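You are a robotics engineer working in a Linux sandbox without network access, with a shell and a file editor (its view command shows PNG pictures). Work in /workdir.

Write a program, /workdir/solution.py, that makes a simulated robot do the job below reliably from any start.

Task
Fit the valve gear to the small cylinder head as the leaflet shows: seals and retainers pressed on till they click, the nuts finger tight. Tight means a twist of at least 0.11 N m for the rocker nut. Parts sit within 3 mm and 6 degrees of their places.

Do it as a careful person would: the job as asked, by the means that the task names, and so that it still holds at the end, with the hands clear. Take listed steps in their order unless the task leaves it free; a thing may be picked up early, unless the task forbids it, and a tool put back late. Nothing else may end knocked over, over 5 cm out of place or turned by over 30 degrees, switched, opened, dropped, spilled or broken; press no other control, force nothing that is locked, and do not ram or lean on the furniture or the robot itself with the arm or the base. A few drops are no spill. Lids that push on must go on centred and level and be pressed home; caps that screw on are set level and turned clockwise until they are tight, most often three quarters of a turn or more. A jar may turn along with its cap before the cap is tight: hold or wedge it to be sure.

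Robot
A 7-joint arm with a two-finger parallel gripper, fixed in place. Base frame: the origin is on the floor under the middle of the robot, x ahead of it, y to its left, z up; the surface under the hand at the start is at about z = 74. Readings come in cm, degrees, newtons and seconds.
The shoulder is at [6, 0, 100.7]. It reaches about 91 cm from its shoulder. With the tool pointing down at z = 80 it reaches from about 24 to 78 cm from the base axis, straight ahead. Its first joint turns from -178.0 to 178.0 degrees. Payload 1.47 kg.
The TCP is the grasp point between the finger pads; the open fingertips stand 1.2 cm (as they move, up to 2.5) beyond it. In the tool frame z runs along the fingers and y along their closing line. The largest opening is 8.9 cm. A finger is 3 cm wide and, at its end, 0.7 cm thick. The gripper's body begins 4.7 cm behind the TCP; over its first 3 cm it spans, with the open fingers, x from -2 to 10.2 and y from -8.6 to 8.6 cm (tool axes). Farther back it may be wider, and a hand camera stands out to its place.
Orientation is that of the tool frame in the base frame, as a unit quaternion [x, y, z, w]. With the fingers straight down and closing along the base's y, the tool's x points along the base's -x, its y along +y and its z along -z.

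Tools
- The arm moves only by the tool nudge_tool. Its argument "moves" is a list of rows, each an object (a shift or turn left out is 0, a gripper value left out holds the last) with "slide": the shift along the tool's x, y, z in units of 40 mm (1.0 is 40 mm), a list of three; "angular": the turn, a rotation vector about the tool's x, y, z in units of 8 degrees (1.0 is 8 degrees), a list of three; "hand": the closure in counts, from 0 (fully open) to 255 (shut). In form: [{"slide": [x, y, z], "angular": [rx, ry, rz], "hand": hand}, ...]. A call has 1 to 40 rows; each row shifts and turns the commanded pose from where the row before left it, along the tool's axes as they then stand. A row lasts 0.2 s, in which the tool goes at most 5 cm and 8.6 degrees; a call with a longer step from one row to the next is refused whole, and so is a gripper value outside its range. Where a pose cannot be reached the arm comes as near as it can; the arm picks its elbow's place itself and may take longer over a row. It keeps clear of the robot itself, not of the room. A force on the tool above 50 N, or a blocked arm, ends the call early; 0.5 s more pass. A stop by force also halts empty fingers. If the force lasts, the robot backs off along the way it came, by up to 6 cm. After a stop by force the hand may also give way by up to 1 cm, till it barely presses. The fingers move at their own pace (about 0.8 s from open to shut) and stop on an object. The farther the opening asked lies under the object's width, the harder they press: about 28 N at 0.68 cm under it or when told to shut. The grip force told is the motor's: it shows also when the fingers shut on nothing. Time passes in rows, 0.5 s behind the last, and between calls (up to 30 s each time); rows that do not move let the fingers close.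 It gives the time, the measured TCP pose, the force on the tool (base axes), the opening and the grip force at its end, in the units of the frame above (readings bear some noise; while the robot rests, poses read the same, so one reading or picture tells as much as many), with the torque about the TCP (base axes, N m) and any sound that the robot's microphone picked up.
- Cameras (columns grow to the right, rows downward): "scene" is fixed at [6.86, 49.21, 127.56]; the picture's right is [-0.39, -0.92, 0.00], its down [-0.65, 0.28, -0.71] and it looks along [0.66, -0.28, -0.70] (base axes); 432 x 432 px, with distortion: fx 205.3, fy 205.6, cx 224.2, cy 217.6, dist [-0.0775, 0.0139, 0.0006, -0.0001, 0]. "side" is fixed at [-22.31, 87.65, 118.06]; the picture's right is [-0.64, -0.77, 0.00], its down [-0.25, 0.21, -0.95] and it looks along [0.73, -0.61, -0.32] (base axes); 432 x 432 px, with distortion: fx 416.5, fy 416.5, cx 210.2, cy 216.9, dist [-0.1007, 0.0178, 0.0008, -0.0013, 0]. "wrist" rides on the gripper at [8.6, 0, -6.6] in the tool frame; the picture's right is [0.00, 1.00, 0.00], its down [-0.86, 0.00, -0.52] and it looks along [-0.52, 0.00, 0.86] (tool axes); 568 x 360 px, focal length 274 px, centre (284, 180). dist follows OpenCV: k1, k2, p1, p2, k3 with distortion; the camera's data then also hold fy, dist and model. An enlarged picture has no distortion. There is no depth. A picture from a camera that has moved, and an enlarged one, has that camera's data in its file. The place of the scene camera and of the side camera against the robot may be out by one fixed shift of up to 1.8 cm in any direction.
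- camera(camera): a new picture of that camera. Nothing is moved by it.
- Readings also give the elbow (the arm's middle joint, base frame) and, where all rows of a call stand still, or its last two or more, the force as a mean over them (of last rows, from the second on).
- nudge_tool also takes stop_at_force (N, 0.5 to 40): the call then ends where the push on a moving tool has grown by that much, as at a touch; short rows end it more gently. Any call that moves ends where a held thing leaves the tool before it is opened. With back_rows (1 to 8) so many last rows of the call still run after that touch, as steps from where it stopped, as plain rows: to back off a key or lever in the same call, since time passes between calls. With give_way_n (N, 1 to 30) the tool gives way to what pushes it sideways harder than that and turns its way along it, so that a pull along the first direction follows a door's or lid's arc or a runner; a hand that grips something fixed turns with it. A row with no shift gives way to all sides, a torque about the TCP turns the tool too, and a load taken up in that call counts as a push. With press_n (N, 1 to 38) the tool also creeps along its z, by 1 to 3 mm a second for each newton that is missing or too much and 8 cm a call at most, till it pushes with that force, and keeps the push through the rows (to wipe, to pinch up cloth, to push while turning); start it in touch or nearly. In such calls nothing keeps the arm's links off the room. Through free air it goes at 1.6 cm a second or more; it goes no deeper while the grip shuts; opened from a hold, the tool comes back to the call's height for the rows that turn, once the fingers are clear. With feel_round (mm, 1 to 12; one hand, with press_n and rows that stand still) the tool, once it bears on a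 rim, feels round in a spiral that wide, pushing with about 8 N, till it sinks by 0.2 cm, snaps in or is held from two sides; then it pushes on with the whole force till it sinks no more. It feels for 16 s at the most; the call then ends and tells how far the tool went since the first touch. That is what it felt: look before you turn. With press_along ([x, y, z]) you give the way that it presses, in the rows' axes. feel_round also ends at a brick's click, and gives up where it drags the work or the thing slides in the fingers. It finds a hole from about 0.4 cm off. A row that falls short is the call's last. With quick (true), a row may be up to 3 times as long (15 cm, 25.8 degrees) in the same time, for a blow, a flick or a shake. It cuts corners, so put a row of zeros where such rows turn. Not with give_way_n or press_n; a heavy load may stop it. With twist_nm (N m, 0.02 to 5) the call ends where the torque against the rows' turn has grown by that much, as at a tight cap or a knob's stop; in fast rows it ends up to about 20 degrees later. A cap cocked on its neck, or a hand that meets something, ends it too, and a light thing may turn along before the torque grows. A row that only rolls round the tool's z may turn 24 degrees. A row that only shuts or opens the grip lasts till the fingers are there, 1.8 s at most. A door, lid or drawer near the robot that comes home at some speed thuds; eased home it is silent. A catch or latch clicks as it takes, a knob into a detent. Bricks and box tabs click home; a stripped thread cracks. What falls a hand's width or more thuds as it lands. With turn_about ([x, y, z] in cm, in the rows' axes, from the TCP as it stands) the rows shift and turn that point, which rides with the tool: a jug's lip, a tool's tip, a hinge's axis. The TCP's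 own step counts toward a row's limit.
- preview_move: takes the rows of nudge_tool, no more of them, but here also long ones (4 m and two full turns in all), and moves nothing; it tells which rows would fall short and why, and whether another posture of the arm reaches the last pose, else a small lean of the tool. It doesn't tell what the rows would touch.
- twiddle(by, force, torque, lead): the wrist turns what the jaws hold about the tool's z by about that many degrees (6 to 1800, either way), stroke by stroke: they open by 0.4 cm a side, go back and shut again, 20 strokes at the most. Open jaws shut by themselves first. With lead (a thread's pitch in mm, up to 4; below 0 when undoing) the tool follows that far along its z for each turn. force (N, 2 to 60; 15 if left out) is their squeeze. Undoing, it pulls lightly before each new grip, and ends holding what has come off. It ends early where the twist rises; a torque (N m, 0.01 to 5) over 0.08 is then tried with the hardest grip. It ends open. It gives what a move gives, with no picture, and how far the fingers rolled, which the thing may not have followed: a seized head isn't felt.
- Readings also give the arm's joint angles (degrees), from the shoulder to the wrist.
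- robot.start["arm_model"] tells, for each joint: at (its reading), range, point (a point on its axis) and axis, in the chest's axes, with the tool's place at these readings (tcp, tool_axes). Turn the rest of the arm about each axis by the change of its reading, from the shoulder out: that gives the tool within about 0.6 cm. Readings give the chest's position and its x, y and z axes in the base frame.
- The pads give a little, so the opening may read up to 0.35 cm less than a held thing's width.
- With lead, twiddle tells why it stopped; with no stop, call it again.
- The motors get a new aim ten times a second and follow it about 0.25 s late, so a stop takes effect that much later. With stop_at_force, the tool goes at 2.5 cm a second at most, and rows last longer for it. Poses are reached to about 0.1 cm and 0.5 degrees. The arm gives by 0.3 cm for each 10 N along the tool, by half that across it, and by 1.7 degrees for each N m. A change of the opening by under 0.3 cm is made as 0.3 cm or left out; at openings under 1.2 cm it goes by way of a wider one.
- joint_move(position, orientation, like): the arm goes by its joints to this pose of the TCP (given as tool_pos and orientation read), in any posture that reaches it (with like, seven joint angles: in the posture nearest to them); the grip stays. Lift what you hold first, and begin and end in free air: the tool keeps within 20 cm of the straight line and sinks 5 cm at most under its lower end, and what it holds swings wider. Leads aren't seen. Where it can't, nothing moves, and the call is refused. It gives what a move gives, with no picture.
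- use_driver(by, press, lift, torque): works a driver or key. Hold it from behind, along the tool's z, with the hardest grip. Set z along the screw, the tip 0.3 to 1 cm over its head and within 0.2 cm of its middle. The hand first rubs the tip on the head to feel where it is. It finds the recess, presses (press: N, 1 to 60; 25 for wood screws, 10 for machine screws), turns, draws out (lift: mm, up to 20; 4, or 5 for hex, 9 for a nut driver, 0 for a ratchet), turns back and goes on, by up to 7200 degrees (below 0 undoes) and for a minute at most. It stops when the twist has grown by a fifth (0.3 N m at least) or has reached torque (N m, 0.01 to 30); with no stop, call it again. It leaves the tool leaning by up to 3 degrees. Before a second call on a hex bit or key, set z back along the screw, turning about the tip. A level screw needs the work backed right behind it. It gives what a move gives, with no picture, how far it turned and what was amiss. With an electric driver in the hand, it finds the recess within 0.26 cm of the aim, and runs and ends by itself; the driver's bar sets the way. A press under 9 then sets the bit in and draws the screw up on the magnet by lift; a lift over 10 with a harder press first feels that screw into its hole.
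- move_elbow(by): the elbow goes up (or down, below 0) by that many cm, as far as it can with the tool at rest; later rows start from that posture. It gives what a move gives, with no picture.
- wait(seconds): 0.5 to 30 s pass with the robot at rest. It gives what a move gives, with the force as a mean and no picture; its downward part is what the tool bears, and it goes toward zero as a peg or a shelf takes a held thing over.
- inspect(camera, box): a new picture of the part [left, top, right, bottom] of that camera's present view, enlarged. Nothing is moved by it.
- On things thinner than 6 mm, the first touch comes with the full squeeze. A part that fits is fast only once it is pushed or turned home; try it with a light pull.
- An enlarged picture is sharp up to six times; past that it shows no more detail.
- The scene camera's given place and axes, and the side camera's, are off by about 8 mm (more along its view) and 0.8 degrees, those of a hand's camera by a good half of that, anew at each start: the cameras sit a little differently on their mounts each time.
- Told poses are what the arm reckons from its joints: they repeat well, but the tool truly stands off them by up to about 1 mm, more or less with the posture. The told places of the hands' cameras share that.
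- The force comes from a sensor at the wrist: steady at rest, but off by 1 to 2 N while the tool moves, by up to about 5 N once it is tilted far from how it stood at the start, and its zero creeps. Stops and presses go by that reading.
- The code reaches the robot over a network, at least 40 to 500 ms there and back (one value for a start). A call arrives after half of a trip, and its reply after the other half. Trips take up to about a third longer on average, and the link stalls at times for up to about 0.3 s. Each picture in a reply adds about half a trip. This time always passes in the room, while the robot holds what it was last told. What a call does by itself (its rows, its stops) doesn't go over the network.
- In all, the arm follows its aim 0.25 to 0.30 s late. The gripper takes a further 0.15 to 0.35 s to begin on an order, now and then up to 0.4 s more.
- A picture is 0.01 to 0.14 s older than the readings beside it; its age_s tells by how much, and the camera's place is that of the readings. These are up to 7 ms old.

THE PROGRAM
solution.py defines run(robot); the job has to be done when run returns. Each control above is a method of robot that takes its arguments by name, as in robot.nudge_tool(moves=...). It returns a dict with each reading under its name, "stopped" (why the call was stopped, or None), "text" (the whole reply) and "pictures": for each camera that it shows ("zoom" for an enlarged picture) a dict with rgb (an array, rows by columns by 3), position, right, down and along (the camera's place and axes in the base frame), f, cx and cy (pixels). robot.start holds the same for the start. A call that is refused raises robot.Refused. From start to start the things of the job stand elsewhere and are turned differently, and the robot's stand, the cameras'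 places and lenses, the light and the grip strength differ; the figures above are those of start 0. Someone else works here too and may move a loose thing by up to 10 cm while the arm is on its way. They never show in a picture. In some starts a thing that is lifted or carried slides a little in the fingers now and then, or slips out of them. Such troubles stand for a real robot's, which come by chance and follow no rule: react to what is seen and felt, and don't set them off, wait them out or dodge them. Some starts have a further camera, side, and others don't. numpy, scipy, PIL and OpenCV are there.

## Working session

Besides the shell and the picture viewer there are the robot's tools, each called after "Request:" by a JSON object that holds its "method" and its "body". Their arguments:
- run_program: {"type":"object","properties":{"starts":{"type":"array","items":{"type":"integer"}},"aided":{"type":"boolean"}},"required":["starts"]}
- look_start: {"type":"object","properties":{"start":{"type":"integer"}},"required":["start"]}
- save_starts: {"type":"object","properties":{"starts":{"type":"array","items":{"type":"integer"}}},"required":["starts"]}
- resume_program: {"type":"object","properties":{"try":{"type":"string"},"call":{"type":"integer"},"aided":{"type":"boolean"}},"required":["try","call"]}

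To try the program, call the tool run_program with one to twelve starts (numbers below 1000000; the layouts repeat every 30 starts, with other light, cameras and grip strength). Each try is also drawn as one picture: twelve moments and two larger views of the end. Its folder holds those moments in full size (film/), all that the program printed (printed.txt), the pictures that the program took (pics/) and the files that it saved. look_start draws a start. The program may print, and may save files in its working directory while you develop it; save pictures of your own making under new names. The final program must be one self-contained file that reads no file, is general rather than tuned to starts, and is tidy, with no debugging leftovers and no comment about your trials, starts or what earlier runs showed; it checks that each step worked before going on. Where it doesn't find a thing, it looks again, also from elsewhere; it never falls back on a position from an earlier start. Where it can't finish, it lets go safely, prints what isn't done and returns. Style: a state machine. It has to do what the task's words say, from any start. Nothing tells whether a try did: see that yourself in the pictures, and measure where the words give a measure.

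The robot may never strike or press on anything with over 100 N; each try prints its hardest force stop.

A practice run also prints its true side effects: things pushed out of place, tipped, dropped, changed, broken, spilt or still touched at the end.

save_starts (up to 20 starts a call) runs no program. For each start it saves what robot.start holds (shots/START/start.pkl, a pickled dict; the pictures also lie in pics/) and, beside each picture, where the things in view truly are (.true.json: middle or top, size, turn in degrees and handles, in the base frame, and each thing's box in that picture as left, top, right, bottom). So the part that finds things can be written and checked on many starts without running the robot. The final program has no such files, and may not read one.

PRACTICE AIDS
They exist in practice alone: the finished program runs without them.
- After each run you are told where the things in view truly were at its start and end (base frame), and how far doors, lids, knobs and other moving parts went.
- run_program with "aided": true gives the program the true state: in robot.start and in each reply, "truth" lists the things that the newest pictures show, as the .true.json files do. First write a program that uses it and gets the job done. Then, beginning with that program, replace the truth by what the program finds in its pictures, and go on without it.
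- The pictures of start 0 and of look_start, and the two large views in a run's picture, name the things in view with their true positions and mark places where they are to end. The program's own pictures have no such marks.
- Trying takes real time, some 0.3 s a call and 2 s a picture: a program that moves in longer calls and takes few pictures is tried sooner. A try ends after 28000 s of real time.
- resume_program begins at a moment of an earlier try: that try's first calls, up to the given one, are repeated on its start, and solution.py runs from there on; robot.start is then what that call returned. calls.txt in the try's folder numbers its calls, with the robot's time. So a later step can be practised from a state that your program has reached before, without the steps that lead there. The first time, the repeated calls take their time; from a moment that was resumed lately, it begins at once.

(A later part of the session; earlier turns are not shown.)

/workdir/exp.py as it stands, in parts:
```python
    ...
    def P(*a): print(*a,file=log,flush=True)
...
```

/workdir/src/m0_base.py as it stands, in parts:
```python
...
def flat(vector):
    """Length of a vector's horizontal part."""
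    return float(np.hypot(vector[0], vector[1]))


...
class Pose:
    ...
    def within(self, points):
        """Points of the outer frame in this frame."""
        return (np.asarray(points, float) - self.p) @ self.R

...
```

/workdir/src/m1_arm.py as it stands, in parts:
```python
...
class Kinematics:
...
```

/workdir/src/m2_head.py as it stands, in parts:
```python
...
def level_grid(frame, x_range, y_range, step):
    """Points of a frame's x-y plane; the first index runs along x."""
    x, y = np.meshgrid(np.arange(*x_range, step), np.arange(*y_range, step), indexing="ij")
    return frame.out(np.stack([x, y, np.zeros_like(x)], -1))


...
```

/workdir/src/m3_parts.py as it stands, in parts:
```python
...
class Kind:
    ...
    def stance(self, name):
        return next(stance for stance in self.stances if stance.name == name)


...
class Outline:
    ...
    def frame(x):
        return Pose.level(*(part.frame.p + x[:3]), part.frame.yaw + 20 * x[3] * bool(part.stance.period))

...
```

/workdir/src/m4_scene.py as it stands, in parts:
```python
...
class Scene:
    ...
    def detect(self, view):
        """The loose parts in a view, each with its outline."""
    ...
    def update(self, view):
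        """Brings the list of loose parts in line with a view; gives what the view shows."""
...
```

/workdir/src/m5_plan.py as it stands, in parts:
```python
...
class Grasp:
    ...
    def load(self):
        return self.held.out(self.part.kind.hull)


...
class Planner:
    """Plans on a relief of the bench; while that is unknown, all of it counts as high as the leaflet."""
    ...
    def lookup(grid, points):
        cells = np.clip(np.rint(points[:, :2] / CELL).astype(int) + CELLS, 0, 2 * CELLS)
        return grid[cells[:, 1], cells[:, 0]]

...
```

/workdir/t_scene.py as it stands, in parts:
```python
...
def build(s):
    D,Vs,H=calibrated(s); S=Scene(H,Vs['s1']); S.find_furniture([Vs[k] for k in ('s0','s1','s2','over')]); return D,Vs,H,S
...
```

```bash
cd /workdir && cat > t_list.py <<'E'
from t_scene import *
def topview(S,P,out,extra=()):
    g=level_grid(S.bench,(-25,32),(-62,62),0.08)
    h=P.lookup(P.fine,g.reshape(-1,3)).reshape(g.shape[:2])
    im=cv2.applyColorMap(np.clip(np.log1p(h-74)*90,0,255).astype(np.uint8),cv2.COLORMAP_VIRIDIS)
    px=lambda p:((S.bench.within(p)[...,:2]-[-25,-62])/0.08)[...,::-1].astype(np.int32)
    for p in S.parts: cv2.polylines(im,[cv2.convexHull(px(p.hull))],True,(255,255,255))
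    for pts in extra:
        for q in px(pts): cv2.circle(im,tuple(map(int,q)),0,(0,0,255))
    cv2.imwrite(out,im[::-1,::-1])
if __name__=='__main__':
  for s in [int(a) for a in sys.argv[1:]]:
    D,Vs,H,S=build(s)
    for k in ('s0a','s0b','s1a','s1b','s2a','s2b'): S.update(Vs[k])
    for k in Vs:
        if k[0]=='p' and k[1:].isdigit(): S.update(Vs[k])
    for p in S.parts:
        t=min(D['truth'],key=lambda t:flat(p.middle-t['centre']))
        print(p.kind.name,p.stance.name,S.bench.within(p.frame.p).round(1),round(p.misfit,2),round(p.scale),'|',t['name'],round(flat(p.middle-t['centre']),2),t['tilt'],t['foot_top_z'])
    K=Kinematics(pickle.load(open(f'shots/{s}/start.pkl','rb')))
    topview(S,Planner(K,S),'v/a.png')
E
python3 t_list.py 13 8 0 | awk '{print}' | cut -c1-130
```

```text
nut side [  4.1 -37.2   0.8] 0.14 12 | rocker arm 9.21 0 [74.8, 76.4]
nut side [ -1.7 -24.9   0.8] 0.17 12 | rocker nut 5.16 90 [74.8, 76.4]
green seal up [-12.7  -4.2  -0. ] 0.04 12 | stem seal 13.63 0 [74.0, 75.3]
retainer up [-5.  30.7  1.3] 0.06 12 | spring retainer 0.15 0 [75.3, 76.2]
retainer down [-5.  25.2  1.3] 0.02 12 | spring retainer 0.08 0 [75.3, 76.2]
rocker arm up [ -1.6 -50.6   0. ] 0.01 34 | rocker arm 0.72 0 [74.0, 75.6]
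rocker arm side [ -8.8 -36.    0. ] 0.04 34 | rocker arm 0.67 90 [73.6, 76.4]
rocker arm up [  9.5 -29.    0.8] 0.02 34 | rocker arm 0.62 0 [74.8, 76.4]
nut side [ -9.3 -24.8  -0. ] 0.11 49 | rocker nut 0.18 90 [74.0, 75.6]
rocker arm up [  7.3 -20.3   0.8] 0.03 34 | rocker arm 0.79 0 [74.8, 76.4]
nut side [  3.3 -26.    0.8] 0.03 49 | rocker nut 0.04 90 [74.8, 76.4]
yellow seal up [-11.9   9.4  -0. ] 0.02 49 | stem seal 0.12 0 [74.0, 75.3]
yellow seal up [-18.3  10.1  -0. ] 0.02 49 | stem seal 0.11 0 [74.0, 75.3]
retainer down [-5.  19.8  1.3] 0.03 12 | checking spring 5.22 0 [74.8, 79.2]
spring up [-10.   21.2   0.8] 0.09 47 | checking spring 0.16 0 [74.8, 79.2]
spring up [16.1 25.9  0. ] 0.03 47 | checking spring 0.07 0 [74.0, 78.4]
retainer up [-5.  36.1  1.3] 0.01 49 | spring retainer 0.1 0 [75.3, 76.2]
spring up [-10.1  34.5   0.8] 0.08 47 | checking spring 0.05 0 [74.8, 79.2]
green seal up [-13.5  44.4  -0. ] 0.03 49 | stem seal 0.13 0 [74.0, 75.3]
spring up [ 5.9 44.7  0. ] 0.03 47 | checking spring 0.05 0 [74.0, 78.4]
nut side [ 10.5 -29.2  -0. ] 0.17 12 | rocker arm 9.12 0 [74.0, 75.6]
nut side [-11.4 -11.9  -0. ] 0.19 12 | rocker nut 6.18 90 [74.0, 75.6]
retainer up [-5.  25.3  1.3] 0.04 13 | spring retainer 0.07 0 [75.3, 76.2]
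retainer up [-5.  20.   1.3] 0.03 13 | spring retainer 5.34 0 [75.3, 76.2]
green seal up [-8.8 18.4  0.8] 0.1 13 | spring retainer 7.85 0 [75.3, 76.2]
rocker arm up [-15.  -45.2   0. ] 0.03 37 | rocker arm 0.72 0 [74.0, 75.6]
rocker arm up [  0.8 -43.5   0. ] 0.03 37 | rocker arm 0.65 0 [74.0, 75.6]
rocker arm up [ 11.1 -42.7   0. ] 0.03 37 | rocker arm 0.61 0 [74.0, 75.6]
nut side [-15.9 -20.2  -0. ] 0.03 53 | rocker nut 0.04 90 [74.0, 75.6]
rocker arm up [  9.5 -19.5  -0. ] 0.01 37 | rocker arm 0.81 0 [74.0, 75.6]
nut side [-15.1  -6.9  -0. ] 0.03 53 | rocker nut 0.03 90 [74.0, 75.6]
spring up [-13.1  -0.7   0. ] 0.02 50 | checking spring 0.02 0 [74.0, 78.4]
yellow seal up [-16.   12.2  -0. ] 0.02 53 | stem seal 0.02 0 [74.0, 75.3]
yellow seal side [15.6 33.6 -0. ] 0.03 50 | stem seal 0.06 90 [73.8, 75.7]
spring up [14.9 35.6  0. ] 0.01 50 | checking spring 0.05 0 [74.0, 78.4]
retainer up [-5.  36.1  1.3] 0.01 53 | spring retainer 0.1 0 [75.3, 76.2]
retainer up [-5.  30.7  1.3] 0.06 13 | spring retainer 0.09 0 [75.3, 76.2]
spring up [-11.7  44.9   0. ] 0.02 50 | checking spring 0.06 0 [74.0, 78.4]
spring up [-16.8  43.9   0. ] 0.02 50 | checking spring 0.07 0 [74.0, 78.4]
green seal up [ 8.4 44.8  0. ] 0.01 53 | stem seal 0.03 0 [74.0, 75.3]
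nut side [ -2.5 -48.5  -0. ] 0.21 12 | rocker nut 4.4 90 [74.0, 75.6]
nut side [-9.8  3.7 -0. ] 0.16 12 | checking spring 7.78 0 [74.0, 78.4]
retainer up [-5.  30.7  1.3] 0.08 13 | spring retainer 0.05 0 [75.3, 76.2]
retainer up [-5.  25.3  1.3] 0.03 13 | spring retainer 0.03 0 [75.3, 76.2]
retainer up [-5.  19.9  1.3] 0.02 13 | spring retainer 5.41 0 [75.3, 76.2]
nut side [ -2.9 -44.1  -0. ] 0.02 51 | rocker nut 0.04 90 [74.0, 75.6]
nut side [ 17.9 -39.4  -0. ] 0.04 51 | rocker nut 0.04 90 [74.0, 75.6]
rocker arm up [ -8.7 -37.    0.8] 0.02 36 | rocker arm 0.62 1 [74.8, 76.5]
spring side [ -9.6 -37.7   0.8] 0.0 36 | rocker arm 0.47 1 [74.8, 76.5]
spring side [ -7.8 -35.6   0.8] 0.02 38 | rocker arm 2.23 1 [74.8, 76.5]
rocker arm up [-12.4 -28.    0.8] 0.02 36 | rocker arm 0.72 0 [74.8, 76.4]
rocker arm up [  9.  -25.5   0. ] 0.02 36 | rocker arm 0.77 0 [74.0, 75.6]
rocker arm up [-12.5  -7.6  -0. ] 0.02 36 | rocker arm 0.61 0 [74.0, 75.6]
green seal up [-18.7  -4.5  -0. ] 0.04 36 | rocker arm 7.23 0 [74.0, 75.6]
spring up [-9.5 11.5  0. ] 0.03 49 | checking spring 0.07 0 [74.0, 78.4]
spring up [-15.6  10.4  -0. ] 0.04 49 | checking spring 0.08 0 [74.0, 78.4]
yellow seal up [12.4 15.9 -0. ] 0.02 51 | stem seal 0.03 0 [74.0, 75.3]
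spring up [ 9.3 25.5 -0. ] 0.01 49 | checking spring 0.03 0 [74.0, 78.4]
green seal up [-18.4  31.6  -0. ] 0.03 51 | stem seal 0.06 0 [74.0, 75.3]
retainer up [-5.  36.1  1.3] 0.02 51 | spring retainer 0.03 0 [75.3, 76.2]
yellow seal up [10.6 40.9  0. ] 0.02 51 | stem seal 0.04 0 [74.0, 75.3]
spring up [-4.1 45.3  0. ] 0.01 49 | checking spring 0.03 0 [74.0, 78.4]
```

View /workdir/v/a.png

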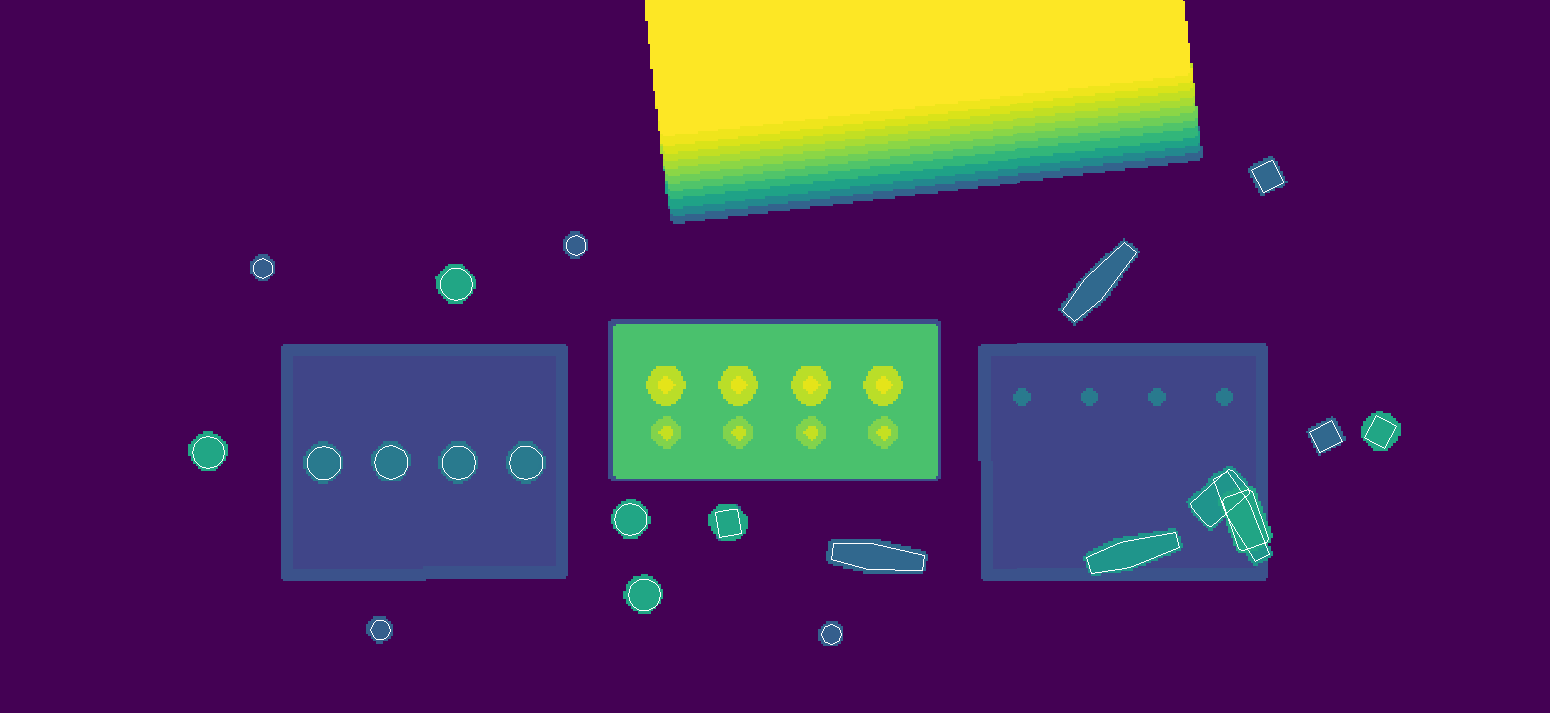

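```bash
cd /workdir && cat t_masks.py; python3 - <<'E'
from t_scene import *
D,Vs,H,S=build(0)
for k in Vs:
    if k[0]=='p' and k[1:].isdigit():
        f=S.detect(Vs[k])
        if any(p.kind is SPRING and p.stance.name=='side' for p,_ in f): print(k,[(p.kind.name,round(o.whole.mean(),2)) for p,o in f])
E
```

```text
from t_head import *
col=dict(bench=(0,70,0),blue=(160,50,0),white=(170,170,170),dark=(255,0,255),yellow=(0,255,255),green=(0,255,0),red=(0,0,255))
def ref(Vs,H):
    v=Vs['s1']; return np.median(v.sample(v.rgb,level_grid(Pose.level(*H.p[:2],74,H.yaw),(-18,18),(-55,55),1)).reshape(-1,3),0)
def show(v,r):
    M=colour_masks(v.rgb,r); im=np.zeros_like(v.rgb)
    for k,c in col.items(): im[M[k]]=c
    return im
if __name__=='__main__':
    ims=[]
    for s,k in [(a.split(':')[0],a.split(':')[1]) for a in sys.argv[1:]]:
        D,Vs,H=calibrated(int(s)); ims+= [bgr(D[k]),show(Vs[k],ref(Vs,H))]
    montage(ims,'v/a.png',4,.8,False)
p2 [('rocker arm', np.float64(1.0)), ('rocker arm', np.float64(0.5)), ('spring', np.float64(0.06)), ('spring', np.float64(0.28))]
```

```bash
cd /workdir && python3 t_masks.py 0:p2 0:p3 13:p1 8:p9
```

```text
(no output)
```

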